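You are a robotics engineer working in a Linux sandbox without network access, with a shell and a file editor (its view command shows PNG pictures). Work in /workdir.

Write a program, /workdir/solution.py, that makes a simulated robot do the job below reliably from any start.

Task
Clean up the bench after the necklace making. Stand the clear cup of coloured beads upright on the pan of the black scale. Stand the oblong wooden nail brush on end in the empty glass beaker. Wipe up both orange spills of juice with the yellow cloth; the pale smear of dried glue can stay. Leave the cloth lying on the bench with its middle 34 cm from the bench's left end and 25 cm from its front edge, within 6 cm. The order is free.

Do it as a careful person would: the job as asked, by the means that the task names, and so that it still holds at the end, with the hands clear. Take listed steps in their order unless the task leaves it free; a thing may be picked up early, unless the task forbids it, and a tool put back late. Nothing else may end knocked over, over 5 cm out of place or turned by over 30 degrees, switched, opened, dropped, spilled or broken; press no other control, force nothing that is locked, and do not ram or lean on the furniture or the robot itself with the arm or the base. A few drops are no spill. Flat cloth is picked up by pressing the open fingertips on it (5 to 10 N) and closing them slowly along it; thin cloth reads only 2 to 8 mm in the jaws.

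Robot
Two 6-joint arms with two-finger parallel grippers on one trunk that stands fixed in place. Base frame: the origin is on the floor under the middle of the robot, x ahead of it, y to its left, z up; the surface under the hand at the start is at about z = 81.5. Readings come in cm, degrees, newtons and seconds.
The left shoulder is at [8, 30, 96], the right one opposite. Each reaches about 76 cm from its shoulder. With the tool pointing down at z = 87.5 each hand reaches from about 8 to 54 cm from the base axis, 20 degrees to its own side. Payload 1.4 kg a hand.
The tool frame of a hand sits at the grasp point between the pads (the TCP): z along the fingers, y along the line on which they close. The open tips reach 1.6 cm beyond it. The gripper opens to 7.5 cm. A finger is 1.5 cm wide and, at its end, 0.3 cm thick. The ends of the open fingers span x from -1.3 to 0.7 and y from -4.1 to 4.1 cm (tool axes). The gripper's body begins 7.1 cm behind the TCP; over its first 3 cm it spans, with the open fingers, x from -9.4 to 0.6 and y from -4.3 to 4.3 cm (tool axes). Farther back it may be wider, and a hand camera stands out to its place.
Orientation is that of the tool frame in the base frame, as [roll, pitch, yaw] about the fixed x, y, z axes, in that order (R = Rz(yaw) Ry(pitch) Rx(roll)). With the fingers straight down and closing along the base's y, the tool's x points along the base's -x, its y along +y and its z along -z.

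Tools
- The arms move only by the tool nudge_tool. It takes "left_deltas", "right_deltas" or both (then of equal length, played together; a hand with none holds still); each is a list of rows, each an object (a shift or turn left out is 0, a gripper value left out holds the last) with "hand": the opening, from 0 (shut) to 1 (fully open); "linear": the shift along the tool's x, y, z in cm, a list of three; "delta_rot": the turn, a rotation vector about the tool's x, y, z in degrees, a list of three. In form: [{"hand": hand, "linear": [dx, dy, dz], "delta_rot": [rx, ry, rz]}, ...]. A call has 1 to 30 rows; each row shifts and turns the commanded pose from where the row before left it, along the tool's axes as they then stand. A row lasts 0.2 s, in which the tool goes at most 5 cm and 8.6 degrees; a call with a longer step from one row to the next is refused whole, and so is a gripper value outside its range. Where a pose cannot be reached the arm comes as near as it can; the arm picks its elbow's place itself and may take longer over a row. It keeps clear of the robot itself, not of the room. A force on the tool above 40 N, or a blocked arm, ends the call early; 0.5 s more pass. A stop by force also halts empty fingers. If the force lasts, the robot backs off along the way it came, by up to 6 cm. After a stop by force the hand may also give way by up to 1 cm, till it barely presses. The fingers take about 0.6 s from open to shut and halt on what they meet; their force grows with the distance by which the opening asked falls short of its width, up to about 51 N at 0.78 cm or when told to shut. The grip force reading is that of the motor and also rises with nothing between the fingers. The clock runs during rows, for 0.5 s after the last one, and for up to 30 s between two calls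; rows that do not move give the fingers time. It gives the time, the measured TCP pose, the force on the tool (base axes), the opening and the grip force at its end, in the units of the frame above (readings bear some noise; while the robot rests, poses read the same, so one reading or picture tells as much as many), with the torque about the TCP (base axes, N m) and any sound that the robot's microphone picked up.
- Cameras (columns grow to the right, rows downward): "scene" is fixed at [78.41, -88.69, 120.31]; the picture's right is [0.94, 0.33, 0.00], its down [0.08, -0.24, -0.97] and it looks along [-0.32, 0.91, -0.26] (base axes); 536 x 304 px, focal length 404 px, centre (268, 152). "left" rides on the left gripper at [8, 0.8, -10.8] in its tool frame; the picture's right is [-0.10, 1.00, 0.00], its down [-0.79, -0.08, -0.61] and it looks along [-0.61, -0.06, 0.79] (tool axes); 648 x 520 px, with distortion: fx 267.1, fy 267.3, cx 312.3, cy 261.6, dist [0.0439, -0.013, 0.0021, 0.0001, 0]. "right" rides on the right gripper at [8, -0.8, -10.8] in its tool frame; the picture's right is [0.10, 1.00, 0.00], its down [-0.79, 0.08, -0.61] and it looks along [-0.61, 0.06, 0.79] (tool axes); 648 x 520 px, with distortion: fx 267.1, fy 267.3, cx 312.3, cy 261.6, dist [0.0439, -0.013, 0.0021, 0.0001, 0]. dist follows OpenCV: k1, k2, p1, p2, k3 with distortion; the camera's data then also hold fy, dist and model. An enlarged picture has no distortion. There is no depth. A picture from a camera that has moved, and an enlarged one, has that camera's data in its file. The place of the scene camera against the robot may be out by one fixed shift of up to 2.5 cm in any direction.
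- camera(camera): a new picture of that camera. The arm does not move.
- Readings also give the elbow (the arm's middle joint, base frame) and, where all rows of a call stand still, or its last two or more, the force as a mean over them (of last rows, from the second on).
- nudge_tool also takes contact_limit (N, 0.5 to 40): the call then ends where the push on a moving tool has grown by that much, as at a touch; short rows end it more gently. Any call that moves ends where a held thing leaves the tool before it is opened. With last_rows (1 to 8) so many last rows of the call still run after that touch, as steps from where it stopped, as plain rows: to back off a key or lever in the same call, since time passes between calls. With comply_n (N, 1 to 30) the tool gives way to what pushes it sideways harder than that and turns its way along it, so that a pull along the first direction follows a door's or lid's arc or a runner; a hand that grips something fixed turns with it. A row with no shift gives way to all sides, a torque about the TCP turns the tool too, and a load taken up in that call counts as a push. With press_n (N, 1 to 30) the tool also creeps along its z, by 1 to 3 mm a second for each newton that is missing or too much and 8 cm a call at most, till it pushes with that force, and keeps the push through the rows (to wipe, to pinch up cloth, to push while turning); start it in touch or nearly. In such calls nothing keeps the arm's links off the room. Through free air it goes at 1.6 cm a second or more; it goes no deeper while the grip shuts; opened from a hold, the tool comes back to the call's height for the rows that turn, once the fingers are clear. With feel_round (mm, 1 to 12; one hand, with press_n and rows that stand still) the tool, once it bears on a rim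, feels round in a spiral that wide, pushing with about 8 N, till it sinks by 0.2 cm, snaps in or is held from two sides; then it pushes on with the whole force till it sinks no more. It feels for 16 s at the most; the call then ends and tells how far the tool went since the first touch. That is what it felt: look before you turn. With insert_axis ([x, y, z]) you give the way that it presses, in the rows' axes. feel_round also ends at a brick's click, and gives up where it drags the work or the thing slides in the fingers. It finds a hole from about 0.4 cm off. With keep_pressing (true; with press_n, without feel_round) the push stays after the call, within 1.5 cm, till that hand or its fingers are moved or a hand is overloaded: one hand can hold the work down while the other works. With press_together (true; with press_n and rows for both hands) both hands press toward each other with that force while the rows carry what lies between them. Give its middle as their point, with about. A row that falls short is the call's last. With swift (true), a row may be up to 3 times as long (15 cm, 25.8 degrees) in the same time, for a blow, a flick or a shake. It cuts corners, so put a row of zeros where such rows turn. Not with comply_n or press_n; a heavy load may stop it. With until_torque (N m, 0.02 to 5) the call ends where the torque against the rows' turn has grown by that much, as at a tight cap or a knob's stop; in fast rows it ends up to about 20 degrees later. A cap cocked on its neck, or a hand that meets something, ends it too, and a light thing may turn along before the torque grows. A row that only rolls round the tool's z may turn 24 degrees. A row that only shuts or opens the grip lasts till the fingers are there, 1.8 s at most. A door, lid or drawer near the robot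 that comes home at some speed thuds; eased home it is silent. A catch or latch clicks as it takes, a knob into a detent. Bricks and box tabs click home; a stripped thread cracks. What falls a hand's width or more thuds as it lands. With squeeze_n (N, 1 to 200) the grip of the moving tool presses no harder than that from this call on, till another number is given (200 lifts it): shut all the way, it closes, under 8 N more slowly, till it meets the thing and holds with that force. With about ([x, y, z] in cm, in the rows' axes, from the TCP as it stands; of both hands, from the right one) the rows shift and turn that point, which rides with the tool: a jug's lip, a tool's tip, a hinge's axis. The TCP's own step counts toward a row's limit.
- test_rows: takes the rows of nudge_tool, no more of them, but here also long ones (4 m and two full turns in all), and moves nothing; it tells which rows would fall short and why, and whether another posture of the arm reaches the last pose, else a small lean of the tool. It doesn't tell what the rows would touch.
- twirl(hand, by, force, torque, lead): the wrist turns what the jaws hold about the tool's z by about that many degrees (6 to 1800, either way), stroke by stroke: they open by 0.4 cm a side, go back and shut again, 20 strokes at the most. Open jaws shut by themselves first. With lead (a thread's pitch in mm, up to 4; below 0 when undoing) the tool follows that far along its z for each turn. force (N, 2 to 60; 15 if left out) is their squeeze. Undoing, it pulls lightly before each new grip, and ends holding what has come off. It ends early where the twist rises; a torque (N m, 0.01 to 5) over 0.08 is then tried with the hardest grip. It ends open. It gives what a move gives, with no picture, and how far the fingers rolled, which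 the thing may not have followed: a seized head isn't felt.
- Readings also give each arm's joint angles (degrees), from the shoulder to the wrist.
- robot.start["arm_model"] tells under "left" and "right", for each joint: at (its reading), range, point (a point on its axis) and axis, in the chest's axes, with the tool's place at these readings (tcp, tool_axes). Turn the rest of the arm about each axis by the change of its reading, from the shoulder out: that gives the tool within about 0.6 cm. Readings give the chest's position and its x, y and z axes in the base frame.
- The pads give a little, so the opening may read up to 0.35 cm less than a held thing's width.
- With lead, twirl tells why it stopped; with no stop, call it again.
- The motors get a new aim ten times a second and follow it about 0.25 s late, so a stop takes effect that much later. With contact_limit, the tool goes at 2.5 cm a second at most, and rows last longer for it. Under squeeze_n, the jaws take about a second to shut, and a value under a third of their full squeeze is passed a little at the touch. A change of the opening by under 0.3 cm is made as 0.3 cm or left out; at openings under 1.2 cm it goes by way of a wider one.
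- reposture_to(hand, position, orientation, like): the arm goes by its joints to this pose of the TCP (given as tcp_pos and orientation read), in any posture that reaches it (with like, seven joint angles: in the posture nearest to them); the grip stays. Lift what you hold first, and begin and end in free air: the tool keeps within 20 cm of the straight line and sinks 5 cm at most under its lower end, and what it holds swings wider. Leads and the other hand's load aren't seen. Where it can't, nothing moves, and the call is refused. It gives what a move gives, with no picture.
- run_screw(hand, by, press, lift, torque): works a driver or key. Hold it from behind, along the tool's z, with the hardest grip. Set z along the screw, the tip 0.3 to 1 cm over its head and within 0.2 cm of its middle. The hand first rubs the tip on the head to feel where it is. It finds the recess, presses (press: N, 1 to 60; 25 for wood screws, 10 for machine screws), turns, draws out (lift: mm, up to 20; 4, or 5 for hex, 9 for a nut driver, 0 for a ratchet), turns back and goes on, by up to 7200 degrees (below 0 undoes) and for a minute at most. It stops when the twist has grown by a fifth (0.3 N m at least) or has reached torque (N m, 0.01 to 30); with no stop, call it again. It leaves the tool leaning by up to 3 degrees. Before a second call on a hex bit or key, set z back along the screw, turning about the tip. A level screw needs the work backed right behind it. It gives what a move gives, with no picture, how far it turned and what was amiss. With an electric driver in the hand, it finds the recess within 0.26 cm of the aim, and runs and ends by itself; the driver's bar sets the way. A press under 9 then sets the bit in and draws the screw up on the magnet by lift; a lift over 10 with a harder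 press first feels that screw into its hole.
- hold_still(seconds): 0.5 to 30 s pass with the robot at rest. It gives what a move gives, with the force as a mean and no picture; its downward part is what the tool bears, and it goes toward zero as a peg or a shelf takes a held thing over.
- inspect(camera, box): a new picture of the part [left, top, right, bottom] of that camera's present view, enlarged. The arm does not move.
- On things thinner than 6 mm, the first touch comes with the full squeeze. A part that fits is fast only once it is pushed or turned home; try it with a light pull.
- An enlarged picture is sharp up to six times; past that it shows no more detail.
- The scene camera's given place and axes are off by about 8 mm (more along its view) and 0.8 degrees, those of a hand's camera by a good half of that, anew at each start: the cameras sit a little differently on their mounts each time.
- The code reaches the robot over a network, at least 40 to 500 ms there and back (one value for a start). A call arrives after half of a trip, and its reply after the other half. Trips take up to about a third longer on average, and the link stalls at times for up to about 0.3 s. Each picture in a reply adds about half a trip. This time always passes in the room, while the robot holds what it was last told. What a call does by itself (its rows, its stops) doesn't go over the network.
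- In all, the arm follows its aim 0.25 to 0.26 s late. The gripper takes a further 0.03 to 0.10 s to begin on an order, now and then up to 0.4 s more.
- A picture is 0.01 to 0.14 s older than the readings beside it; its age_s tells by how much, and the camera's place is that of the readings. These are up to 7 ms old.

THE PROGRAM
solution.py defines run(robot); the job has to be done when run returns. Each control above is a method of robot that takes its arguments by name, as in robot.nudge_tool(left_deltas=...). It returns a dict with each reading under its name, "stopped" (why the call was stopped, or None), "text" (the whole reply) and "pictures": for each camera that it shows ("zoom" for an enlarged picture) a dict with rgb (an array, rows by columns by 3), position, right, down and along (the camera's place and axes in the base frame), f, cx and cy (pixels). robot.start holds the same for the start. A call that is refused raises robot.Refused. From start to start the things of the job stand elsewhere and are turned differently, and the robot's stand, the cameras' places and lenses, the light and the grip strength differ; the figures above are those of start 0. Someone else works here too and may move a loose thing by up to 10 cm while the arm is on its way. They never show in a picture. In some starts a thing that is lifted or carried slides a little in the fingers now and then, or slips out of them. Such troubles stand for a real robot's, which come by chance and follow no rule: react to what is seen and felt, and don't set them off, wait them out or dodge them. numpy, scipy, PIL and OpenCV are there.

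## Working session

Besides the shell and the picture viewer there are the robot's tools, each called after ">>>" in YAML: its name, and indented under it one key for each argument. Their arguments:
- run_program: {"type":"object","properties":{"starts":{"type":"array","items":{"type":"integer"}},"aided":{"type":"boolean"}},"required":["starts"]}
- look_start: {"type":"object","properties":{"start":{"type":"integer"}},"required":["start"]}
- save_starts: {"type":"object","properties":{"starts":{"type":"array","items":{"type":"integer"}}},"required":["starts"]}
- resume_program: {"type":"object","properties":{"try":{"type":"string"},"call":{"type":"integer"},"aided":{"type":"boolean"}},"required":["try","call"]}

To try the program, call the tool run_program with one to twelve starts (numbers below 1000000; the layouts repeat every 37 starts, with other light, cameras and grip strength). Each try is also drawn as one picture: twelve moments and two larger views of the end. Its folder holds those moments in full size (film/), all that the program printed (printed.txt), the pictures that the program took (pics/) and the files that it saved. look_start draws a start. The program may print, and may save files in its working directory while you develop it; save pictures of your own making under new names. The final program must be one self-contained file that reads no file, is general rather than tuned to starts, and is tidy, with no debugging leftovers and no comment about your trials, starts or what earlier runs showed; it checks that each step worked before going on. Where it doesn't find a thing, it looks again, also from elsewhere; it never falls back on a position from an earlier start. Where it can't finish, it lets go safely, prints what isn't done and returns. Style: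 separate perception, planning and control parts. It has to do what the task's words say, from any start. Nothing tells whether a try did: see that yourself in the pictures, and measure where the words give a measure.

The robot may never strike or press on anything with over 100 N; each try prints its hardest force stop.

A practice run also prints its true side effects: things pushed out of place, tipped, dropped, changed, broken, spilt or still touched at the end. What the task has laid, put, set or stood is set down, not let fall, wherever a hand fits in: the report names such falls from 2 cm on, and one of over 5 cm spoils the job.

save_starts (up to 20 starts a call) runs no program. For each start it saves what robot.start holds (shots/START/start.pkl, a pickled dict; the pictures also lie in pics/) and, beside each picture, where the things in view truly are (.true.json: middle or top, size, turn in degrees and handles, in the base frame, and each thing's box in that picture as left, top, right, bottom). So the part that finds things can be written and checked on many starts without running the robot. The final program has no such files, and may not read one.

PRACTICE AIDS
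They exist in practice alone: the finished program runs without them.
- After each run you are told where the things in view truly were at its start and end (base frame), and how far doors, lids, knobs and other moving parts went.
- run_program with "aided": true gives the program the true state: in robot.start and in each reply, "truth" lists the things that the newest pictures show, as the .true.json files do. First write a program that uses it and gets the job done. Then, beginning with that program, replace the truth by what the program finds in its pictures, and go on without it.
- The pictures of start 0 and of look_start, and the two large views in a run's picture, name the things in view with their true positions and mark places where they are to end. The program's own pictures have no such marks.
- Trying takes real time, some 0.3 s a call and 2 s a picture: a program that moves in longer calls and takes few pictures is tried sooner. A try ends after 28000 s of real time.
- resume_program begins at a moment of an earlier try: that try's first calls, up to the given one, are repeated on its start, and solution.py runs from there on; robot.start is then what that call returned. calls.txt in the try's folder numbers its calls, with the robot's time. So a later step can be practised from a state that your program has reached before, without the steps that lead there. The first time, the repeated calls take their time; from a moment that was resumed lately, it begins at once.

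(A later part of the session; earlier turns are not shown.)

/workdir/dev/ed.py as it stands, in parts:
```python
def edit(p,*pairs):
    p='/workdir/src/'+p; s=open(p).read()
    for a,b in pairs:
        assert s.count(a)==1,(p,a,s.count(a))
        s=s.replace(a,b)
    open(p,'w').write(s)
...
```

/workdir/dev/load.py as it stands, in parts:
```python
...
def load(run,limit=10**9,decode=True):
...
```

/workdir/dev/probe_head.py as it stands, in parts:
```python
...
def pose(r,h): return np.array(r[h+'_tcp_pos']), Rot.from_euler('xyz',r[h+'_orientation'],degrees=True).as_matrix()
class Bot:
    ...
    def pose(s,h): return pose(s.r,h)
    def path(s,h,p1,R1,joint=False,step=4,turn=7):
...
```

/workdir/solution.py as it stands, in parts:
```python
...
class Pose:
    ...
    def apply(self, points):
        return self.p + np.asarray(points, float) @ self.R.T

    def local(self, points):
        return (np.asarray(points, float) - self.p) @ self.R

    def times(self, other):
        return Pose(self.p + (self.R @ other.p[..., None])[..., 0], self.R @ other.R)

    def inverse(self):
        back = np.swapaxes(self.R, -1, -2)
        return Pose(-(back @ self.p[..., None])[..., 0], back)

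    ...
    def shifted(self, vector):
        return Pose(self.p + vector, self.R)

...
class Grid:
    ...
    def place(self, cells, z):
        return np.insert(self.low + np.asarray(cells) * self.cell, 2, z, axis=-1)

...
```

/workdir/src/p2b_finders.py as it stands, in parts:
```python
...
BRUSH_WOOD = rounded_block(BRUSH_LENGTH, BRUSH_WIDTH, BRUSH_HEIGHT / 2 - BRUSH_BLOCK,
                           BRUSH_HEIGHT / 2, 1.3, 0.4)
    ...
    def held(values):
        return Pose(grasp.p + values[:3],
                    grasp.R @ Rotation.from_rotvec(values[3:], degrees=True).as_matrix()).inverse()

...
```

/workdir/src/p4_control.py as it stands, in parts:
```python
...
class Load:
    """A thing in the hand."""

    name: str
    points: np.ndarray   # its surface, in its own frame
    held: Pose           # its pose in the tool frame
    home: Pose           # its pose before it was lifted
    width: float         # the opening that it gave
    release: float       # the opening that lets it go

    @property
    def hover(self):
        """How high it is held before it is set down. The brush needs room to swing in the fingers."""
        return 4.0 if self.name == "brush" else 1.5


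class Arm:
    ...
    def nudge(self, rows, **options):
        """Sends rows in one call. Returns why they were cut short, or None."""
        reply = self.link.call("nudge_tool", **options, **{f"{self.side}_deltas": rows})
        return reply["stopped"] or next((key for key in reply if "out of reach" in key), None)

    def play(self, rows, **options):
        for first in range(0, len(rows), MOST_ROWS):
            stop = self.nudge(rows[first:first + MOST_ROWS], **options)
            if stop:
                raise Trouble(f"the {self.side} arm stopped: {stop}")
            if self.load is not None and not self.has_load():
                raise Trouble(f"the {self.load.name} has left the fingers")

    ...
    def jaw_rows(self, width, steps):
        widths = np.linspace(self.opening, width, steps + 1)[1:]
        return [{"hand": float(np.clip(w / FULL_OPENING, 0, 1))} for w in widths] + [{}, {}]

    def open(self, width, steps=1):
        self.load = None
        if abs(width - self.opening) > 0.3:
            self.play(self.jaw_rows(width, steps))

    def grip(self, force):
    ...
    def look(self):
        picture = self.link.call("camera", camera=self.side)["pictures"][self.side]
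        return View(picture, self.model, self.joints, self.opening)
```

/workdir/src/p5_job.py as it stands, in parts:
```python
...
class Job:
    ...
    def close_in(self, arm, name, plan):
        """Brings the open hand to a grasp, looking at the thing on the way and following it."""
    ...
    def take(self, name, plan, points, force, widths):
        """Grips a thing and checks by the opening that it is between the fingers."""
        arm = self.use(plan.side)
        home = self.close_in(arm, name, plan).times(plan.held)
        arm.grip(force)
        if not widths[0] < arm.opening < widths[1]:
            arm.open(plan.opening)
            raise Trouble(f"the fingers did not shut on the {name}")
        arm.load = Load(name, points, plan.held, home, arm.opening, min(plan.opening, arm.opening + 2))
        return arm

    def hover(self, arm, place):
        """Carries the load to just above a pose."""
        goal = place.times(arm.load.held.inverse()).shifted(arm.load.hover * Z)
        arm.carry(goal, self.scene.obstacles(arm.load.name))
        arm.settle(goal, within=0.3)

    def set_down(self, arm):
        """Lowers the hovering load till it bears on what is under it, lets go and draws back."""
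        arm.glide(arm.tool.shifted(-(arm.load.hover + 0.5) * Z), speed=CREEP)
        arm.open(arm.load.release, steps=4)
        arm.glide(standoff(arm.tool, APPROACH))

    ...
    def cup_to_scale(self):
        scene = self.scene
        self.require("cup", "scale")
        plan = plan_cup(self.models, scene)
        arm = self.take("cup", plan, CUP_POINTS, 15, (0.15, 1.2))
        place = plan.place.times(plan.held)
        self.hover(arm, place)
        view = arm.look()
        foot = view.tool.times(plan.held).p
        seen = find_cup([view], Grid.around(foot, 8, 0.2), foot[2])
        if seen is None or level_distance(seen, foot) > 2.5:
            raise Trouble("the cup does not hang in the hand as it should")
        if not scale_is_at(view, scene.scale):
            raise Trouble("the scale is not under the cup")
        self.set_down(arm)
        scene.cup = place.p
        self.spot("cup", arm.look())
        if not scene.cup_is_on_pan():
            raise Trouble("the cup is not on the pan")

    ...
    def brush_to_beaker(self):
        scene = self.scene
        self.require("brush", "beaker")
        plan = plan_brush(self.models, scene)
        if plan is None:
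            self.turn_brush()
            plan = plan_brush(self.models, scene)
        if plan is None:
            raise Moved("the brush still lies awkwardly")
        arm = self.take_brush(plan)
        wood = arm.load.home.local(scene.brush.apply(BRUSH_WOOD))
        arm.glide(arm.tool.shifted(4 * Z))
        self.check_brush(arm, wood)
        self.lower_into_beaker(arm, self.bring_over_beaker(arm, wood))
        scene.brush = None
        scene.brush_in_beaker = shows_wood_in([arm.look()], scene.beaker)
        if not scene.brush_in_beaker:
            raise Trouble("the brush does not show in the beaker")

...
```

```bash
cd /workdir && ls -d */ | head -30; d=$(ls -d */054_start200004 2>/dev/null || ls -d 054_start200004); echo $d; cat $d/printed.txt; sed -n 62,86p $d/calls.txt | cut -c1-260; cat dev/pp.py; cat dev/endf.py
```

```text
__pycache__/
dev/
pics/
runs/
shots/
src/
start0/
view/
runs/054_start200004
Looking again: the brush does not sit in the hand as it should.
Looking again: the left arm stopped: stopped in row 1 (left hand): the force on the tool passed its limit at 40 N (the readings are from after the stop); the commanded pose is now the measured one.
62 114.5 s nudge_tool
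63 114.7 s camera
64 118.9 s nudge_tool
65 120.2 s nudge_tool
66 121.7 s nudge_tool
67 123.8 s nudge_tool
68 124.0 s camera
69 131.5 s nudge_tool
70 133.6 s nudge_tool
71 133.8 s camera
72 142.3 s nudge_tool
73 143.2 s nudge_tool
74 144.7 s nudge_tool
75 146.2 s nudge_tool
76 147.7 s nudge_tool
77 149.2 s nudge_tool
78 152.7 s nudge_tool
79 153.7 s nudge_tool
80 155.9 s nudge_tool
81 160.2 s nudge_tool
82 161.7 s nudge_tool
83 163.0 s nudge_tool
84 164.4 s nudge_tool
85 165.9 s nudge_tool
86 166.1 s camera
"""pp.py cols scale RUN:call,call.. : the pictures of a run without recorder, by call number -> view/a.png"""
import sys,glob,cv2,numpy as np
cols,sc=int(sys.argv[1]),float(sys.argv[2]); ims=[]
for a in sys.argv[3:]:
    run,cs=a.split(':'); calls=[int(l.split()[0]) for l in open(f'/workdir/runs/{run}/calls.txt') if 'camera' in l]
    files=[f for f in sorted(glob.glob(f'/workdir/runs/{run}/pics/*.png')) if '/000_' not in f]; assert len(files)==len(calls),(len(files),len(calls))
    for c in cs.split(','):
        im=cv2.resize(cv2.imread(files[calls.index(int(c))])[::-1,::-1].copy(),None,fx=sc,fy=sc,interpolation=cv2.INTER_AREA)
        cv2.putText(im,f'{run[9:]}:{c}',(4,14),0,.5,(0,0,255),1); ims.append(im)
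while len(ims)%cols: ims.append(np.zeros_like(ims[0]))
cv2.imwrite('/workdir/view/a.png',np.vstack([np.hstack(ims[i:i+cols]) for i in range(0,len(ims),cols)]))
"""endf.py NNN [beaker]: final-build runs; top view of the spills' place from the last survey (given camera data)"""
import sys,glob,json,cv2,numpy as np
sys.path.insert(0,'/workdir/dev')
from load import shift
def proj(p,P):
    R=np.array([p[k] for k in ('right','down','along')]); L=(P-np.array(p['position']))@R.T
    z=np.maximum(L[...,2],1e-3); x,y=L[...,0]/z,L[...,1]/z; r2=np.minimum(x*x+y*y,3.5); k1,k2,*_=p['dist']; g=1+k1*r2+k2*r2*r2
    return np.stack([x*g*p['f']+p['cx'],y*g*p.get('fy',p['f'])+p['cy']],-1).astype(np.float32)
ims=[]
for d in sorted(glob.glob(f'/workdir/runs/{sys.argv[1]}_start*')):
    n=int(d.split('start')[1]); sh=shift(n)
    files=[f for f in sorted(glob.glob(d+'/pics/*.png')) if '/000_' not in f][-16:]
    xs,ys=np.meshgrid(60-np.arange(336)/8,32-np.arange(368)/8,indexing='ij'); P=np.stack([xs,ys,np.full(xs.shape,81.5)],-1)+sh
    def score(f):
        p=json.load(open(f[:-3]+'json')); u=proj(p,P[130:290:8,60:320:8]); h,w=520,648
        ok=(u[...,0]>0)&(u[...,0]<w)&(u[...,1]>0)&(u[...,1]<p['cy']+40)
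        return ok.mean()-np.linalg.norm(np.array(p['position'])-np.array([34,8,81.5])-sh)/150
    f=max(files,key=score); p=json.load(open(f[:-3]+'json')); im=cv2.remap(cv2.imread(f),proj(p,P),None,cv2.INTER_LINEAR).astype(float)
    g=np.median(im[150:300].reshape(-1,3),0); im=(im/g*190).clip(0,255).astype(np.uint8)
    for q,r in (((34.1,15),3.8),((34.1,2),3.8),((45,6),6)): cv2.circle(im,(int((32-q[1])*8),int((60-q[0])*8)),int(r*8),(255,0,0),1)
    cv2.putText(im,f'{n} {f[-14:-4]}',(4,14),0,.5,(0,0,255),1); ims.append(im)
while len(ims)%4: ims.append(np.zeros_like(ims[0]))
cv2.imwrite('/workdir/view/a.png',np.vstack([np.hstack(ims[i:i+4]) for i in range(0,len(ims),4)]))
```

```bash
cd /workdir && cat src/p3_planning.py
```

```text
# ======================================================================================
# Planning: obstacles, routes and grasps
# ======================================================================================

@dataclass
class Prism:
    """An upright obstacle: a rectangle widened by `radius`."""

    pose: Pose
    top: float
    radius: float = 0.0
    half: tuple = (0.0, 0.0)

    def distance(self, points):
        """Negative for points within it."""
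        def from_corner(a, b):
            return np.hypot(np.maximum(a, 0), np.maximum(b, 0)) + np.minimum(np.maximum(a, b), 0)

        local = np.abs(self.pose.local(points)[..., :2]) - self.half
        beside = from_corner(local[..., 0], local[..., 1]) - self.radius
        return from_corner(beside, points[..., 2] - self.top)


def upright(point):
    return Pose(np.asarray(point, float), np.eye(3))


CUP_TAPER = (CUP_RIM_RADIUS - CUP_FOOT_RADIUS) / CUP_HEIGHT
ROBOT_PLATE = Prism(upright([0, 0, 0]), 88.7, half=(15.6, 45))
BENCH_TOP = Prism(upright([0, 0, 0]), BENCH_Z - 0.3, half=(100, 150))   # a touch does no harm
ANYTHING_ON_BENCH = Prism(upright([0, 0, 0]), BENCH_Z + BEAKER_HEIGHT + 1, half=(100, 150))
CLOTH_CELL, JUICE_CELL = 0.3, 0.15   # the spacing of the points that stand for them
LAST_DROPS = 0.3                     # square cm of juice that count as wiped
CLOTH_TOLERANCE = 3.5
CARD_SHIFT, CARD_TURN = 3.5, 21.0    # nudged by more than this, the job card is put back
CARD_POINTS = np.array(list(product(np.linspace(-CARD_LENGTH / 2, CARD_LENGTH / 2, 43),
                                    np.linspace(-CARD_WIDTH / 2, CARD_WIDTH / 2, 26), [0.0])))


@dataclass
class Scene:
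    """What is known of the bench. A thing is None while its place is unknown."""

    corner: np.ndarray = None        # front left corner of the bench top
    scale: Pose = None
    cup: np.ndarray = None           # middle of its foot
    beaker: np.ndarray = None        # middle of its rim
    beaker_home: np.ndarray = None   # where it stood before it was first slid aside
    brush: Pose = None               # while it lies on the bench
    brush_in_beaker: bool = False
    stamp: Pose = None
    card: Pose = None
    card_home: Pose = None           # where it lay at first
    cloth: np.ndarray = None         # points that it covers
    spills: np.ndarray = None        # points that the puddles covered at first
    juice: np.ndarray = None         # points that have not been seen clean since
    bare: cKDTree = None             # points of the bench with nothing on them

    def obstacles(self, *ignore):
        found = {"plate": ROBOT_PLATE, "bench": BENCH_TOP}
        if self.scale is not None:
            found["scale"] = Prism(self.scale, BENCH_Z + SCALE_HEIGHT + 0.2,
                                   half=(SCALE_LENGTH / 2, SCALE_WIDTH / 2))
        if self.cup is not None:
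            found["cup"] = Prism(upright(self.cup), self.cup[2] + CUP_HEIGHT, CUP_RIM_RADIUS)
        if self.beaker is not None:
            found["beaker"] = Prism(upright(self.beaker), self.beaker[2] + 0.6, BEAKER_RADIUS)
        if self.brush is not None:
            across = on_bench([*self.brush.p[:2], bearing(grasp_frame(self.brush, 0).R[:, 1])])
            *half, height = np.abs(across.local(self.brush.apply(BRUSH_BODY))).max(axis=0)
            found["brush"] = Prism(across, BENCH_Z + height + 0.2, half=half)
        if self.stamp is not None:
            found["stamp foot"] = Prism(self.stamp, BENCH_Z + STAMP_FOOT[2],
                                        half=np.array(STAMP_FOOT[:2]) / 2)
            found["stamp knob"] = Prism(self.stamp, BENCH_Z + STAMP_HEIGHT, STAMP_KNOB_RADIUS)
        return [prism for name, prism in found.items() if name not in ignore]

    def brush_parts(self):
        if self.brush_in_beaker:
            rings = [circle(BEAKER_RADIUS, z) for z in (0.6, -BEAKER_HEIGHT)]
            return [self.beaker + np.concatenate(rings)]
        return [] if self.brush is None else [self.brush.apply(BRUSH_BODY)]

    def cup_parts(self):
        return [] if self.cup is None else [self.cup + CUP_POINTS]

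    def stamp_parts(self):
        if self.stamp is None:
            return []
        half = np.array(STAMP_FOOT) * [0.5, 0.5, 0] + 0.4
        return [self.stamp.apply(box_corners(-half, half + STAMP_FOOT[2] * Z)),
                self.stamp.apply(box_corners((-2, -2, 0), (2, 2, STAMP_HEIGHT + 0.4)))]

    def beside_spills(self):
        """The things that the cloth could push along: their points, and the fingers' gap to them."""
        things = [(self.beaker, BEAKER_RADIUS + 3.5), (self.card and self.card.apply(CARD_POINTS), 5.0)]
        return [(np.atleast_2d(points), gap) for points, gap in things if points is not None]

    def cloth_goal(self):
        return self.corner + [CLOTH_FROM_FRONT, -CLOTH_FROM_LEFT, 0]

    def cup_is_on_pan(self):
        if self.scale is None or self.cup is None:
            return False
        offset = self.scale.local(self.cup)[:2] - [PAN_OFFSET, 0]
        return np.abs(offset).max() < PAN_WIDTH / 2 - CUP_FOOT_RADIUS

    def juice_is_gone(self):
        return self.juice is not None and len(self.juice) * JUICE_CELL ** 2 < LAST_DROPS

    def beaker_gap(self):
        """From the beaker's wall to the nearest juice."""
        return level_distance(self.juice, self.beaker).min() - BEAKER_RADIUS

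    def beaker_is_on_juice(self):
        return self.beaker is not None and self.beaker_gap() < 1.8

    def cloth_is_in_place(self):
        return (self.cloth is not None
                and level_distance(self.cloth.mean(axis=0), self.cloth_goal()) < CLOTH_TOLERANCE)

    def card_turn(self):
        """The turn that would square the card with the way it lay at first."""
        return (self.card.turn_to(self.card_home)[2] + 90) % 180 - 90

    def card_is_in_place(self):
        return self.card is None or (level_distance(self.card.p, self.card_home.p) < CARD_SHIFT
                                     and abs(self.card_turn()) < CARD_TURN)


def hand_spheres(opening):
    """Spheres (x, y, z, radius) in the tool frame that stand for the fingers, body and camera."""
    spheres = [(8.7, 0, -11.8, 2.7), (4.5, 0, -12, 1.6), (1, 0, -12, 1.6), (-4.4, 0, -12.5, 3.2)]
    spheres += [(x, y, z, 0.3) for x in np.linspace(-9.2, 0.5, 5) for y in (-4.1, -2, 0, 2, 4.1)
                for z in (-6.5, -9.8)]
    for z in (1.6, 1.0, 0.4, -0.2, -0.8, -1.4, -2.0, -2.8, -3.7, -4.8, -6.5):
        back = np.interp(-z, (-1.6, 2, 3.7, 4.8), (-0.7, -3.9, -6.5, -9.6))
        thick = np.interp(-z, (-1.6, 1, 4.8), (0.3, 0.8, 2.3))
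        spheres += [(x, side * (opening / 2 + out), z, 0) for x in np.linspace(0.55, back, 5)
                    for side in (-1, 1) for out in (0, thick)]
    return np.array(spheres, float)


def clearance(model, q, opening, obstacles, load=None):
    """For each posture, the gap from the arm, with the points `load` in its hand, to each obstacle."""
    elbow, joint, wrist, tcp, axes = model.chain(q + model.offset)
    local = hand_spheres(opening)
    if load is not None:
        local = np.concatenate([local, np.insert(load, 3, 0, axis=1)])
    points = model.drift + np.concatenate(
        [tcp[:, None] + local[:, :3] @ axes.transpose(0, 2, 1),
         np.stack([wrist, joint, (2 * joint + elbow) / 3], axis=1)], axis=1)
    columns = [Prism(upright(model.base), 102, 6.0), Prism(upright(model.base * [1, -1, 1]), 126, 8.0)]
    gaps = np.stack([obstacle.distance(points) for obstacle in obstacles + columns], axis=1)
    return (gaps - np.append(local[:, 3], [4.0, 4.0, 3.5])).min(axis=2)


def comfort(model, poses, opening, obstacles, load=None, gap=1.0):
    """How well the arm takes each pose of a stack: below 0 not at all, 1 well, 1.5 at the most."""
    q = model.joints_for(poses)
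    score = np.minimum((model.slack(q) - 2) / 8, 1.5)
    for part in np.array_split(np.flatnonzero(score > 0), 1 + len(q) // 400):
        room = clearance(model, q[part], opening, obstacles, load).min(axis=1)
        score[part] = np.minimum(score[part], room / gap - 0.1)
    return score


def choices(*options):
    """Every combination of the options, as one flat array for each."""
    return [column.ravel() for column in np.meshgrid(*options, indexing="ij")]


def joint_line(a, b, step=3.0):
    return np.linspace(a, b, int(np.abs(b - a).max() / step) + 2)


def straight_line(model, a, b):
    """The joints along a straight move of the tool."""
    return np.array([model.joints_for(pose) for pose in [a] + a.line_to(b, 1.0, 3.0)])


def is_clear(model, path, ends, opening, obstacles, load):
    """Whether a path keeps its distance. Near its given ends it may be as close as they are."""
    if model.slack(path).min() < min(0.5, model.slack(ends).min() - 0.1):
        return False
    at_ends = clearance(model, ends, opening, obstacles, load)
    away = np.linalg.norm(model.true_pose(path).p[:, None] - model.true_pose(ends).p, axis=-1)
    needed = np.minimum((at_ends - 0.3 + 0.12 * away[..., None]).min(axis=1), 1.8)
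    return bool((clearance(model, path, opening, obstacles, load) >= needed).all())


def plan_route(model, start, goal, opening, obstacles, load=None):
    """Legs of joint postures from start to goal, by way of higher postures where needed."""
    ends = np.array([start, goal])
    nodes = list(ends)
    for q in ends:
        nodes += [model.joints_for(model.true_pose(q).shifted(lift * Z)) for lift in (4, 8, 12)]
        nodes += [np.array([q[0], *high, 90, q[5] / 2]) for high in ((5, 85, 80), (15, 65, 72))]
    nodes = [q for i, q in enumerate(nodes) if i < 2 or model.slack(q) > 2]
    queue, done = [(0.0, [0])], set()
    while queue:
        cost, trail = heapq.heappop(queue)
        legs = [joint_line(nodes[a], nodes[b]) for a, b in zip(trail, trail[1:])]
        if trail[-1] in done or legs and not is_clear(model, legs[-1], ends, opening, obstacles, load):
            continue
        if trail[-1] == 1:
            return legs
        done.add(trail[-1])
        for i in set(range(len(nodes))) - done:
            effort = np.linalg.norm((nodes[i] - nodes[trail[-1]]) * [1, 1, 1, 0.6, 0.4, 0.2])
            heapq.heappush(queue, (cost + effort + 10, trail + [i]))
    raise Trouble("no free route for the arm")


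def plan_level_route(model, start, goal, opening, obstacles, load):
    """Legs between two tool poses that keep the load level: up, across, round obstacles, down."""
    ends = np.array([model.joints_for(start), model.joints_for(goal)])
    aside = unit(np.cross(Z, goal.p - start.p + 1e-3 * X))
    halfway = start.R @ Rotation.from_rotvec(start.turn_to(goal) / 2, degrees=True).as_matrix()
    options = sorted(zip(*choices((1.5, 4, 7, 10), (0, -5, 5, -10, 10, -16, 16), (0.5, 0.2))),
                     key=lambda option: 2 * option[0] + abs(option[1]))
    for lift, detour, share in options:
        z = max(start.p[2], goal.p[2]) + lift
        middle = Pose(at_height(start.p + share * (goal.p - start.p) + detour * aside, z), halfway)
        stops = [start, Pose(at_height(start.p, z), start.R), *[middle] * bool(detour),
                 Pose(at_height(goal.p, z), goal.R), goal]
        legs = [straight_line(model, a, b) for a, b in zip(stops, stops[1:])]
        if is_clear(model, np.concatenate(legs), ends, opening, obstacles, load):
            return legs
    return None


def plan_look(eyes, points, obstacles):
    """The arm and tool pose whose camera shows most of the points, from near and steeply above.

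    `eyes` holds one earlier picture from each open hand, which tells what its camera can see.
    """
    middle, plans = at_height(points.mean(axis=0), BENCH_Z), []
    for eye in eyes:
        turn, tilt, back, height = choices(np.arange(-60, 61, 20), np.arange(-12, 49, 10),
                                           (0, 5, 10, 15, 20), (22, 26, 30, 34))
        yaw = bearing(middle - eye.model.base) + turn
        axes = tool_axes(yaw, tilt)
        cameras = middle - back[:, None] * heading(yaw) + np.outer(height, Z)
        poses = Pose(cameras - axes @ eye.mount.p, axes)
        shown = eye.sees(eye.tool.apply((points - poses.p[:, None]) @ axes)).mean(axis=1)
        score = 6 * shown + 20 * height / (height ** 2 + back ** 2) - np.abs(turn) / 600
        score[comfort(eye.model, poses, FULL_OPENING, obstacles, gap=3) < 0.3] = 0
        plans.append((score.max(), eye.model.side, poses[score.argmax()]))
    score, side, pose = max(plans, key=lambda plan: plan[0])
    if score < 3:
        raise Trouble("no arm can look at that place")
    return side, pose


APPROACH = 9.0   # a grasp is neared from this far


@dataclass
class Transfer:
    """How one arm takes a thing and where it puts it. `held` is the thing's pose in the tool frame."""

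    side: str
    opening: float
    pick: Pose
    place: Pose
    held: Pose
    score: float
    approach: float = APPROACH


def standoff(poses, distance):
    """Away from a grasp: back along fingers that slant from the camera, else straight up."""
    away = np.where(poses.R[..., 2:, 0] < 0, -poses.R[..., 2], Z)
    return poses.shifted(distance * away)


def approach_comfort(model, poses, opening, obstacles, gap, approach=APPROACH):
    return np.min([comfort(model, standoff(poses, back), opening, obstacles, gap=gap)
                   for back in (0, 3, approach)], axis=0)


CUP_POINTS = np.concatenate([circle(CUP_FOOT_RADIUS + CUP_TAPER * z, z, 14)
                             for z in np.linspace(0, CUP_HEIGHT, 4)])


def rim_grasp(wall, tilt):
    """The tool in the cup's frame, pinching its left (+1) or right (-1) wall flat from above."""
    depth, axes = 2.3, tool_axes(0, tilt)
    tips = axes @ np.array([0.5, 0, 1.6]), axes @ np.array([-0.7, 0, 1.6])
    lowest = np.minimum(tips[0][:, 2], tips[1][:, 2])
    back = tips[0][:, 0] - (lowest + depth - tips[0][:, 2]) * np.tan(np.radians(tilt))
    front = tips[1][:, 0] + depth * np.tan(np.radians(np.maximum(42 - tilt, 0)))
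    rim = Pose(np.outer(wall * (CUP_RIM_RADIUS - 0.2), Y) + CUP_HEIGHT * Z,
               rot(X, -wall * np.degrees(np.arctan(CUP_TAPER))))
    return rim.times(Pose(np.outer(-(back + front) / 2, X) - np.outer(lowest + depth, Z), axes))


def plan_cup(models, scene):
    """The best way to pinch the cup's rim and stand it on the pan with one tilt of the hand."""
    opening, plans = 3.8, []
    wall, tilt = choices((-1, 1), np.arange(10, 56, 5.0))
    grasps = rim_grasp(wall, tilt)
    for model in models:
        grasp, turn = choices(np.arange(len(wall)), np.arange(-75, 76, 15.0))
        picks = Pose(scene.cup, rot(Z, bearing(scene.cup - model.base) + turn)).times(grasps[grasp])
        taking = np.minimum(
            approach_comfort(model, picks, opening, scene.obstacles("cup"), 1.5),
            comfort(model, picks.shifted(4 * Z), opening, scene.obstacles("cup"), gap=1.5))
        taking = (taking - np.abs(turn) / 300).reshape(len(wall), -1)
        grasp, turn, short = choices(np.arange(len(wall)), np.arange(-30, 31, 10.0), (0.3, 1.2, 2.0))
< truncated lines 314-324 >
...k].max() + 0.5) - tilt[k] / 100)
                      for i in np.argsort(-taking[k])[:3]
                      if taking[k, i] > 0 and putting[k].max() > -0.5]
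    for plan in sorted(plans, key=lambda plan: -plan.score)[:25]:
        model = next(model for model in models if model.side == plan.side)
        if plan_level_route(model, plan.pick.shifted(Z), plan.place.shifted(1.5 * Z), 0.5,
                            scene.obstacles("cup"), plan.held.apply(CUP_POINTS)):
            return plan
    raise Trouble("no way to carry the cup to the scale")


BRUSH_POINTS = np.concatenate([BRUSH_BODY[:16] * [scale, 1, flip]
                               for scale in (1, 0.4) for flip in (1, -1)])
GRIP_FROM_END, GRIP_ABOVE_MIDDLE = 1.5, 0.5
BRUSH_RELEASE = 4.3   # the opening that lets the brush go inside the beaker


def stands(brush):
    return np.all(brush.R[..., 2, 0] > 0.7)


def grasp_frame(brush, flips):
    """The brush's frame, with z up if it lies: as it is (0), or for a grasp from the other side (1)."""
    turns = 180 * np.asarray(flips)
    if stands(brush):
        return Pose(brush.p, brush.R @ rot(X, turns))
    return Pose(brush.p, rot(Z, bearing(brush.R[..., 0]) + turns))


def end_grasp(tilt):
    """The tool in the brush's frame, on its +x end and slanted towards the other end."""
    return Pose(np.array([BRUSH_LENGTH / 2 - GRIP_FROM_END, 0, GRIP_ABOVE_MIDDLE]), tool_axes(0, -tilt))


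def hanging_in_beaker(beaker, yaw, lean, held):
    """The tool's pose when the held brush hangs as deep in the beaker as the fingers allow.

    `lean` is the brush's angle from upright; its middle is in the middle of the beaker.
    """
    down = -held.R[..., 0]
    axes = tool_axes(yaw, np.degrees(np.arctan2(down[..., 0], down[..., 2])) - lean)
    middle = (axes @ held.p[..., None])[..., 0]
    fingers = hand_spheres(BRUSH_RELEASE)[:, :3] @ np.swapaxes(axes, -1, -2)
    over_rim = np.abs(level_distance(fingers, middle[..., None, :]) - BEAKER_RADIUS) < 0.55
    z = np.maximum(beaker[2] - np.where(over_rim, fingers[..., 2], 1.0).min(axis=-1),
                   beaker[2] - BEAKER_HEIGHT + 0.4 + BRUSH_LENGTH / 2 - middle[..., 2])
    return Pose((beaker - middle) * [1, 1, 0] + z[..., None] * Z, axes)


def hover_over_beaker(place, held, height=BRUSH_LENGTH + 0.5):
    return place.shifted(height * (place.R @ held.R)[..., 0])


def peek_at_beaker(model, beaker, yaw, lean, held):
    """The brush high, slanted and beside the beaker, so that the camera has the whole rim in view."""
    axes = hanging_in_beaker(beaker, yaw, lean + 15, held).R
    beside = beaker + rot(Z, yaw) @ [-3, 7.3 * model.sign, 2.6]
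    return Pose(beside - axes @ held.apply(-BRUSH_LENGTH / 2 * X), axes)


def plan_insertion(model, scene, held):
    """The best yaw and lean in which an arm lowers the held brush into the beaker, and its score."""
    turn, lean = choices(np.arange(-90, 91, 7.5), (0.0, 3.0, 6.0, 9.0))
    yaw = bearing(scene.beaker - model.base) + turn
    places = hanging_in_beaker(scene.beaker, yaw, lean, held)
    others = scene.obstacles("brush", "beaker")
    stops = (peek_at_beaker(model, scene.beaker, yaw, lean, held), hover_over_beaker(places, held),
             places, places.backed(6))
    score = np.min([comfort(model, poses, BRUSH_RELEASE, others, gap=1.5) for poses in stops], axis=0)
    best = np.argmax(np.where(score > 0, score - lean / 12 - np.abs(turn) / 200, score - 9))
    return yaw[best], lean[best], score[best] - lean[best] / 20


def end_grasp_options(models, scene, brushes):
    """For each arm, end and slant: the scores of a stack of brush poses, and how it is done."""
    obstacles = scene.obstacles("brush")
    tilts, approach = ((60, 70, 50, 80, 40), 5.0) if stands(brushes) else ((25, 30, 20, 15), APPROACH)
    for model, tilt in [(model, tilt) for model in models for tilt in tilts]:
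        held = end_grasp(tilt).inverse()
        yaw, lean, putting = plan_insertion(model, scene, held)
        if putting < 0.1:
            continue
        place = hanging_in_beaker(scene.beaker, yaw, lean, held)
        for end, opening in [(end, opening) for end in (0, 1) for opening in (6.2, 5.2)]:
            picks = grasp_frame(brushes, end).times(end_grasp(tilt))
            taking = np.minimum(approach_comfort(model, picks, opening, obstacles, 0.5, approach),
                                comfort(model, picks.shifted(4 * Z), opening, obstacles, gap=0.5))
            score = (np.minimum(taking, min(putting, 1.1)) - 0.15 * (opening < 6)
                     - abs(tilt - tilts[0] - 2) / 50)
            yield Transfer(model.side, opening, picks, place, held, score, approach)


def plan_brush(models, scene):
    """The way to take the brush by one end and lower it into the beaker, or None."""
    best = max(end_grasp_options(models, scene, scene.brush[None]),
               key=lambda plan: plan.score[0], default=None)
    if best is None or best.score[0] < (-0.3 if stands(scene.brush) else 0.35):
        return None
    return replace(best, pick=best.pick[0], score=best.score[0])


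def plan_brush_turn(models, scene):
    """The way to lay the brush down anew, so that an arm can then take it by one end."""
    if stands(scene.brush):
        raise Trouble("no way to take the standing brush")
    x, y, yaw = choices(np.arange(26, 51, 4.0), np.arange(-42, 63, 4.0), np.arange(0, 180, 22.5))
    spots = Pose(np.stack([x, y, np.full(len(x), scene.brush.p[2])], axis=1), rot(Z, yaw))
    footprint = np.array([(a, b, 0) for a in np.linspace(-6, 6, 7) for b in (-3, 0, 3)])
    corners = spots.p[:, None] + footprint @ spots.R.transpose(0, 2, 1)
    own = (np.abs(grasp_frame(scene.brush, 0).local(corners)[..., :2]) < [7.5, 5]).all(axis=-1)
    on_top = (corners[..., 0] > scene.corner[0] + 2) & (corners[..., 1] < scene.corner[1] - 2)
    spots = spots[(((scene.bare.query(corners[..., :2])[0] < 0.6) | own) & on_top).all(axis=1)]
    later = np.max([np.full(len(spots.p), -1.0)]
                   + [plan.score for plan in end_grasp_options(models, scene, spots)], axis=0)
    spots, later = spots[later > 0.4], later[later > 0.4]
    obstacles, plans = scene.obstacles("brush"), []
    for model, end, tilt, opening in [(model, end, tilt, opening) for model in models for end in (0, 1)
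                                      for tilt in (0, 15, 30) for opening in (6.2, 5.2)]:
        grasp = Pose(GRIP_ABOVE_MIDDLE * Z, tool_axes(0, tilt))
        pick = grasp_frame(scene.brush, [end]).times(grasp)
        taking = approach_comfort(model, pick, opening, obstacles, 0.5)[0] - 0.15 * (opening < 6)
        for flip in (0, 1) if taking > 0 and len(later) else ():
            places = grasp_frame(spots, flip).times(grasp)
            putting = np.minimum(approach_comfort(model, places, 5.2, obstacles, 0.5), later)
            score = (putting.clip(-9, 1.2) + taking
                     - level_distance(spots.p, scene.brush.p) / 60 - tilt / 200)
            score[model.slack(model.joints_for(places)) < 4] = -9
            plans.append(Transfer(model.side, opening, pick[0], places[score.argmax()],
                                  grasp.inverse(), score.max()))
    best = max(plans, key=lambda plan: plan.score, default=None)
    if best is None or best.score < -1:
        raise Trouble("no way to take the brush")
    return best


PUSH_OPENING, PINCH_OPENING = 4.0, 5.0
MOST_SLIDE = 4.1   # so far from where it stood, the beaker is not yet out of place


def plan_push(models, scene):
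    """The arm and the two tool poses that slide the beaker a little way off the juice, or None."""
    way, length = choices(np.arange(0, 360, 15.0), np.arange(2.0, 2 * MOST_SLIDE, 0.5))
    ahead, foot = heading(way), at_height(scene.beaker, BENCH_Z + 1)
    feet, others = foot + length[:, None] * ahead, scene.obstacles("beaker")
    gap = cKDTree(scene.juice).query(feet)[0] - BEAKER_RADIUS
    room = np.min([prism.distance(feet) for prism in scene.obstacles("beaker", "bench")]
                  + [cKDTree(scene.cloth).query(feet)[0], feet[:, 0] - scene.corner[0]], axis=0)
    cost = np.maximum(3.5 - gap, 0) + length / 10
    cost[(gap < scene.beaker_gap() + 1) | (room < BEAKER_RADIUS + 1)
         | (level_distance(feet, scene.beaker_home) > MOST_SLIDE)] = np.inf
    cradle = Pose(foot + 2.2 * Z - (BEAKER_RADIUS + 0.35) * ahead, tool_axes(way + 180, -15))
    starts, ends = cradle.shifted(-1.5 * ahead), cradle.shifted(length[:, None] * ahead)
    ease = np.array([np.minimum(approach_comfort(model, starts, PUSH_OPENING, scene.obstacles(), 1.0),
                                approach_comfort(model, ends, PUSH_OPENING, others, 1.0))
                     for model in models])
    costs = np.where(ease > 0.3, cost - ease, np.inf)
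    arm, best = np.unravel_index(costs.argmin(), costs.shape)
    return (models[arm].side, starts[best], ends[best]) if np.isfinite(costs.min()) else None


def on_tips(point, axes):
    """The tool with the lowest corner of its fingertips at a point."""
    corners = np.array([(0.55, 0, 1.6), (-0.7, 0, 1.6)]) @ np.swapaxes(axes, -1, -2)
    return Pose(point - corners.mean(axis=-2) * [1, 1, 0] - corners[..., 2:].min(axis=-2) * Z, axes)


def leading_spot(cloth, towards, inset=3.5):
    """A spot within the cloth's edge, on the side from which it is pulled towards a point."""
    around = cKDTree(cloth).query_ball_point(cloth, inset, return_length=True)
    within = cloth[around > 0.97 * around.max()]
    middle = cloth.mean(axis=0)
    ahead, aside, _ = ((within - middle) @ rot(Z, bearing(towards - middle))).T
    return within[np.argmax(ahead - 0.6 * np.abs(aside))]


def zigzag(juice, ahead, lead, overrun, dwell=0):
    """Fingertip points that cross the juice in the direction `ahead`, swinging from side to side."""
    frame = Pose(at_height(juice[0], BENCH_Z + 0.6), rot(Z, bearing(ahead)))
    low, high = frame.local(juice).min(axis=0), frame.local(juice).max(axis=0)
    along = np.pad(np.arange(low[0] - lead, high[0] + overrun, 1.7), (0, dwell), mode="edge")
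    return frame.apply([(x, (low[1] + high[1]) / 2 + 2 * (-1) ** k, 0) for k, x in enumerate(along)])


def long_stroke(scene):
    """A stroke over all the juice. It swings out a little further, since the cloth lags behind."""
    stroke = zigzag(scene.juice, -X, 1, 7.5)
    return stroke + np.clip((stroke.mean(axis=0) - scene.cloth.mean(axis=0)) @ Y, -1.5, 1.5) * Y


def patch_stroke(scene):
    """A stroke over the largest remnant. It heads for a thing close by, so the cloth trails away."""
    juice = scene.juice
    densest = juice[cKDTree(juice).query_ball_point(juice, 2.0, return_length=True).argmax()]
    patch = juice[level_distance(juice, densest) < 4]
    for points, gap in scene.beside_spills():
        nearest = points[level_distance(points, densest).argmin()]
        if level_distance(nearest, patch).min() < gap + 3:
            return zigzag(patch, nearest - densest, 7, 0, dwell=4)
    return zigzag(patch, -X, 1, 4.5)


def wiping_way(scene):
    """Fingertip points that pull the cloth over the juice, then back to its place.

    Spread out, it takes all the juice in one long stroke and is folded over on the way back.
    Once folded, it takes one remnant at a time, backing off first so that no flap sweeps ahead.
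    """
    spread = len(scene.cloth) * CLOTH_CELL ** 2 > 350
    stroke = long_stroke(scene) if spread else patch_stroke(scene)
    stroke[:, 0] = np.maximum(stroke[:, 0], scene.corner[0] + 3.5)
    end, lift = scene.cloth_goal() + (3.5 if spread else 1) * X, (6 if spread else 3) * Z
    turn = at_height(stroke[-2:].mean(axis=0), BENCH_Z)
    back = np.linspace(turn + 4 * unit(end - turn), end - 5 * X, 4) + lift
    way = np.array([*stroke, *back, end + 1.2 * Z])
    for points, gap in scene.beside_spills():
        short = np.maximum(gap - cKDTree(points[:, :2]).query(way[:, :2])[0], 0)
        way += short[:, None] * unit((way - points.mean(axis=0)) * [1, 1, 0])
    ahead = at_height(turn - stroke[:2].mean(axis=0), 0)
    spot = leading_spot(scene.cloth, turn + ahead, 3.5 if spread else 2.8)
    run_up = (spot - way[0]) @ unit(ahead)
    backing_off = [spot - run_up * unit(ahead) + lift / 2] if run_up > 1 else []
    return [spot, *backing_off, *way]


def laying_way(scene):
    """Fingertip points that pull the cloth's middle to its place."""
    shift = scene.cloth_goal() - scene.cloth.mean(axis=0)
    spot = leading_spot(scene.cloth, scene.cloth_goal())
    return [spot, *np.linspace(spot + Z, spot + shift + unit(shift) + Z, 4)]


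def plan_drag(models, scene, way):
    """The arm and tool poses that take the fingertips along a way, from a pinch at its start.

    The hand's attitude is the cheapest sequence: clear of things, steep, and changing little.
    """
    obstacles = scene.obstacles("bench")
    yaw, tilt = choices(np.arange(-90, 91, 15.0), np.arange(0, 46, 5.0))
    axes = tool_axes(yaw, tilt)
    change = ((yaw[:, None] - yaw) / 25) ** 2 + ((tilt[:, None] - tilt) / 20) ** 2
    plans = []
    for model in models:
        total, trails = (tilt / 12) ** 3 + np.abs(yaw) / 60, np.zeros((len(yaw), 0), int)
        for k, point in enumerate(way):
            poses = on_tips(point, axes)
            ease = (comfort(model, poses, 1.0, obstacles, gap=1.5) if 0 < k < len(way) - 1
                    else approach_comfort(model, poses, PINCH_OPENING, obstacles, 1.5))
            before = (total + change).argmin(axis=1) if k else np.arange(len(yaw))
            total = (total[before] + change[np.arange(len(yaw)), before] + tilt / 300
                     + np.where(ease > 0.1, 2 * np.maximum(1.1 - ease, 0), np.inf))
            trails = np.column_stack([trails[before], np.arange(len(yaw))])
        plans.append((total.min(), model.side,
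                      [on_tips(point, axes[i]) for point, i in zip(way, trails[total.argmin()])]))
    cost, side, poses = min(plans, key=lambda plan: plan[0])
    if not np.isfinite(cost):
        raise Trouble("no arm can pull the cloth that way")
    return side, poses


def plan_card_slide(models, scene):
    """The arm and two tool poses that take the card home, with the fingertips spread along it.

    The card slips under them as they turn, so they turn further than it has to.
    """
    yaw, tilt = choices((-90, 90), np.arange(-10, 31, 5.0))
    axes = scene.card.R @ tool_axes(yaw, tilt)
    starts = on_tips(scene.card.p, axes)
    ends = on_tips(scene.card_home.p, rot(Z, 1.5 * scene.card_turn()) @ axes)
    ease = np.array([[approach_comfort(model, poses, FULL_OPENING, scene.obstacles("bench"), 1.5)
                      for poses in (starts, ends)] for model in models]).min(axis=1)
    if ease.max() < 0.1:
        raise Trouble("no arm can slide the card")
    costs = np.where(ease < 0.1, np.inf, np.abs(tilt) / 10 - ease)
    arm, best = np.unravel_index(costs.argmin(), costs.shape)
    return models[arm].side, starts[best], ends[best]
```

```bash
cd /workdir && cp -r src /tmp/src_ctx13a && cat dev/ed.py | head -20 && grep -n "^BRUSH_\|^CUP_\|^BEAKER_" src/*.py | cut -c1-170 && cat > /tmp/e1.py <<'EOF'
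import sys; sys.path.insert(0,'/workdir/dev')
from ed import edit
edit('p4_control.py',
 ("    home: Pose           # its pose before it was lifted\n", "    home: Pose           # the tool's pose as it was taken\n"),
 ("        return 4.0 if self.name == \"brush\" else 1.5", "        return 6.0 if self.name == \"brush\" else 1.5"),
 ("""        if abs(width - self.opening) > 0.3:
            self.play(self.jaw_rows(width, steps))
""", """        if abs(width - self.opening) > 0.3 and self.nudge(self.jaw_rows(width, steps)):
            self.play(self.jaw_rows(width, 1))   # a stop by force halts the fingers too
"""))
edit('p5_job.py',
 ("        home = self.close_in(arm, name, plan).times(plan.held)\n", "        home = self.close_in(arm, name, plan)\n"),
 ('''        """Carries the load to just above a pose."""
        goal = place.times(arm.load.held.inverse()).shifted(arm.load.hover * Z)
''', '''        """Carries the load till the tool is just above a pose."""
        goal = place.shifted(arm.load.hover * Z)
'''),
 ("""        place = plan.place.times(plan.held)
        self.hover(arm, place)
        view = arm.look()
""", """        self.hover(arm, plan.place)
        view = arm.look()
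"""),
 ("        scene.cup = place.p\n", "        scene.cup = plan.place.times(plan.held).p\n"),
 ("""        place = plan.place.times(plan.held)
        self.hover(arm, place)
        self.set_down(arm)
        self.scene.brush = place
""", """        self.hover(arm, plan.place)
        self.set_down(arm)
        self.scene.brush = plan.place.times(plan.held)
"""),
 ("        wood = arm.load.home.local(scene.brush.apply(BRUSH_WOOD))\n", "        wood = arm.load.home.times(plan.held).local(scene.brush.apply(BRUSH_WOOD))\n"))
EOF
python3 /tmp/e1.py && dev/build.sh && diff /tmp/solution_054.py solution.py; grep -n "def find_held_brush" -A42 src/p2b_finders.py; cat dev/load.py; cat runs/045_start15/printed.txt | grep -v "^ *\[" | head -20 | cut -c1-200
```

```text
def edit(p,*pairs):
    p='/workdir/src/'+p; s=open(p).read()
    for a,b in pairs:
        assert s.count(a)==1,(p,a,s.count(a))
        s=s.replace(a,b)
    open(p,'w').write(s)
def between(p,a,b,new):
    """replace from the start of a up to (not including) b; b=None: to the end"""
    p='/workdir/src/'+p; s=open(p).read(); assert s.count(a)==1,(a,s.count(a)); i=s.index(a); j=len(s) if b is None else s.index(b,i+1)
    open(p,'w').write(s[:i]+new+s[j:])
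src/p1_geometry.py:24:CUP_HEIGHT, CUP_RIM_RADIUS, CUP_FOOT_RADIUS, BEAD_LEVEL = 8.5, 3.7, 2.7, 2.8
src/p1_geometry.py:25:BEAKER_HEIGHT, BEAKER_RADIUS = 9.5, 3.5
src/p1_geometry.py:26:BRUSH_LENGTH, BRUSH_WIDTH, BRUSH_HEIGHT, BRUSH_BLOCK = 9.5, 3.6, 3.4, 1.9
src/p2b_finders.py:295:BEAKER_RIM = circle(BEAKER_RADIUS - 0.03)
src/p2b_finders.py:334:BRUSH_WOOD = rounded_block(BRUSH_LENGTH, BRUSH_WIDTH, BRUSH_HEIGHT / 2 - BRUSH_BLOCK,
src/p2b_finders.py:336:BRUSH_BODY = rounded_block(BRUSH_LENGTH, BRUSH_WIDTH, -BRUSH_HEIGHT / 2, BRUSH_HEIGHT / 2, 1.3, 0.4)
src/p3_planning.py:30:CUP_TAPER = (CUP_RIM_RADIUS - CUP_FOOT_RADIUS) / CUP_HEIGHT
src/p3_planning.py:285:CUP_POINTS = np.concatenate([circle(CUP_FOOT_RADIUS + CUP_TAPER * z, z, 14)
src/p3_planning.py:335:BRUSH_POINTS = np.concatenate([BRUSH_BODY[:16] * [scale, 1, flip]
src/p3_planning.py:338:BRUSH_RELEASE = 4.3   # the opening that lets the brush go inside the beaker
2198 solution.py
1580c1580
<     home: Pose           # its pose before it was lifted
---
>     home: Pose           # the tool's pose as it was taken
1587c1587
<         return 4.0 if self.name == "brush" else 1.5
---
>         return 6.0 if self.name == "brush" else 1.5
1707,1708c1707,1708
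<         if abs(width - self.opening) > 0.3:
<             self.play(self.jaw_rows(width, steps))
---
>         if abs(width - self.opening) > 0.3 and self.nudge(self.jaw_rows(width, steps)):
>             self.play(self.jaw_rows(width, 1))   # a stop by force halts the fingers too
1953c1953
<         home = self.close_in(arm, name, plan).times(plan.held)
---
>         home = self.close_in(arm, name, plan)
1962,1963c1962,1963
<         """Carries the load to just above a pose."""
<         goal = place.times(arm.load.held.inverse()).shifted(arm.load.hover * Z)
---
>         """Carries the load till the tool is just above a pose."""
>         goal = place.shifted(arm.load.hover * Z)
1991,1992c1991
<         place = plan.place.times(plan.held)
<         self.hover(arm, place)
---
>         self.hover(arm, plan.place)
2001c2000
<         scene.cup = place.p
---
>         scene.cup = plan.place.times(plan.held).p
2015,2016c2014
<         place = plan.place.times(plan.held)
<         self.hover(arm, place)
---
>         self.hover(arm, plan.place)
2018c2016
<         self.scene.brush = place
---
>         self.scene.brush = plan.place.times(plan.held)
2031c2029
<         wood = arm.load.home.local(scene.brush.apply(BRUSH_WOOD))
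---
>         wood = arm.load.home.times(plan.held).local(scene.brush.apply(BRUSH_WOOD))
436:def find_held_brush(view, expected, wood):
437-    """The pose in the tool frame that fits the points `wood`, near the expected one, or None."""
438-    grasp = expected.inverse()
439-
440-    def held(values):
441-        return Pose(grasp.p + values[:3],
442-                    grasp.R @ Rotation.from_rotvec(values[3:], degrees=True).as_matrix()).inverse()
443-
444-    upward = grasp.R @ unit(view.tool.R[2] * [1, 0, 1])
445-    fits = [fit_outline(view, lambda v: [view.tool.apply(held(v).apply(wood))],
446-                        np.append(slide * upward, swing * Y),
447-                        np.array([0.5, 0.1, 0.5, 0.7, 5.0, 0.7]), is_wood, falling_edge)
448-            for swing in (0, 12, -12) for slide in (0, 1, 2)]
449-    shares = [found * min(seen / 0.4, 1) for _, found, seen in fits]
450-    first = next(i for i, share in enumerate(shares) if share > max(shares) - 0.06)
451-    return held(fits[first][0]) if shares[first] > 0.55 else None
452-
453-
454-def find_stamp(views, grid):
455-    """The pose of the stamp, which shows by its wooden knob."""
456-    knobs = wooden_columns(views, grid, ((6.3, 1.6), (4.8, 1.1), (3.3, 0.7)), 1)
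457-    if not knobs:
458-        return None
459-    knob = knobs[0]
460-    near = Grid.around(knob, 8, 0.25)
461-    foot = cv2.erode(top_view(views, is_orange, near, BENCH_Z + STAMP_FOOT[2])[0], disc(1))
462-    headings = np.arange(0, 180, 15)
463-    spots = np.array([(x, y, 0) for x in (-2.6, -2, 2, 2.6) for y in (-0.8, 0, 0.8)])
464-    cover = [near.read(foot, knob + spots @ rot(Z, angle).T).mean() for angle in headings]
465-    return on_bench([*knob[:2], headings[np.argmax(cover)]])
466-
467-
468-def patches(mask, grid):
469-    """The connected patches of a mask in a top view, as arrays of points, largest first."""
470-    count, labels = cv2.connectedComponents(mask.astype(np.uint8))
471-    return sorted((grid.place(np.argwhere(labels == k), BENCH_Z) for k in range(1, count)),
472-                  key=len, reverse=True)
473-
474-
475-def find_spills(views, grid):
476-    """The points of the two orange puddles. Unlike wood, they blur in a top view above the bench."""
477-    low, high = (top_view(views, is_juice, grid, BENCH_Z + z)[0] for z in (0, 2.5))
478-    flat = local_mean(low ** 3 - high ** 3, np.linalg.norm(grid.offsets(5), axis=-1) < 5)
import pickle, cv2, numpy as np, sys, os, glob
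sys.path.insert(0,'/workdir/dev')
def load(run,limit=10**9,decode=True):
    out=[]
    with open(f'/workdir/runs/{run}/rec.pkl','rb') as f:
        while len(out)<limit:
            try: name,kw,r=pickle.load(f)
            except EOFError: break
            for p in r.get('pictures',{}).values() if decode else (): p['rgb']=cv2.imdecode(p['rgb'],1)
            out.append((name,kw,r))
    return out
def parts(*names):
    g={'__name__':'sol'}
    import types
    m=types.ModuleType('sol'); sys.modules['sol']=m
    for f in sorted(glob.glob('/workdir/src/p*.py')):
        if not names or any(n in f for n in names): exec(compile(open(f).read(),f,'exec'),m.__dict__)
    return m
import json
np.set_printoptions(suppress=True,precision=2,linewidth=200)
STARTS=[0,1,2,3,5,10,11,12,16,17,23,32]
def truth(n):
    d={}
    for f in glob.glob(f'/workdir/shots/{n%37}/pics/*.true.json'):
        d.update({t['name']:t for t in json.load(open(f))['things']})
    return d
def shift(n):
    c=truth(n)['cleaning cloth']['centre']; return np.array([c[0]-56.2,c[1]-5.8,0])
def views_of(S,run,start_pics=False,limit=10**9,keep=lambda i,n:True):
    L=load(run,limit,False); st=L[0][2]; M={s:S.ArmModel(s,st) for s in S.SIDES}; V={s:[] for s in S.SIDES}; last=st
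    for i,(n,k,r) in enumerate(L):
        if 'time' in r: last=r
        for c,p in r.get('pictures',{}).items():
            if c in M and (i or start_pics) and (i<40 or keep(i,len(L))):
                p['rgb']=cv2.imdecode(p['rgb'],1); v=S.View(p,M[c],np.delete(last[c+'_joint angles'],2),last[c+'_gripper_width']); v.call=i; v.side=c; v.state=last; V[c].append(v)
    return M,V
def calibrated(S,run,**k):
    M,V=views_of(S,run,**k)
    for s in S.SIDES:
        sv=V[s][:nsurvey(run)]
        S.calibrate_joints(M[s],sv); S.calibrate_mount(M[s],sv); S.calibrate_colour(M[s],sv)
        for v in V[s]: v.relocate()
    return M,V
def nsurvey(run): return 5 if run[:3]=='009' else 6 if int(run[:3])<16 else 8
def plain(S,run,keep=(),opening={}):
    """calibrated views of a run without recorder (needs shots/START/start.pkl); openings by call"""
    st=pickle.load(open(f'/workdir/shots/{run.split("start")[1]}/start.pkl','rb')); M={s:S.ArmModel(s,st) for s in S.SIDES}; V={s:[] for s in S.SIDES}
    mount={s:S.View(st['pictures'][s],M[s],M[s].first_joints,7.5).mount for s in S.SIDES}
    calls=[int(l.split()[0]) for l in open(f'/workdir/runs/{run}/calls.txt') if 'camera' in l]
    files=[f for f in sorted(glob.glob(f'/workdir/runs/{run}/pics/*.png')) if '/000_' not in f]
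    for k,(c,f) in enumerate(zip(calls,files)):
        if k>=16 and c not in keep: continue
        s='left' if 'left' in f else 'right'; p=json.load(open(f[:-3]+'json')); p['rgb']=cv2.imread(f)[...,::-1].copy()
        R=S.Rotation.from_matrix(np.transpose([p[k] for k in ('right','down','along')])).as_matrix()
        v=S.View(p,M[s],M[s].joints_for(S.Pose(np.array(p['position']),R).times(mount[s].inverse())),opening.get(c,7.49)); v.call=c; v.side=s; V[s].append(v)
    for s in S.SIDES:
        sv=V[s][:8]; S.calibrate_joints(M[s],sv); S.calibrate_mount(M[s],sv); S.calibrate_colour(M[s],sv)
        for v in V[s]: v.relocate()
    return M,V
survey: card off by [-2.8 -1. ] -22
Looking again: the left arm stopped: stopped in row 28 (left hand): the held thing left the tool; the commanded pose is now the measured one.
survey: card off by [-3.  -0.8] -22
Looking again: the beaker is out of this hand's reach.
survey: card off by [-3.  -0.8] -22
Looking again: the left arm stopped: stopped in row 4 (left hand): the force on the tool passed its limit at 40 N (the readings are from after the stop); the commanded pose is now the measured one.
survey: card off by [-2.8 -1. ] -22
tidied: card off by [0.6 0.4] -3
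survey: card off by [0.6 0.6] -4
```

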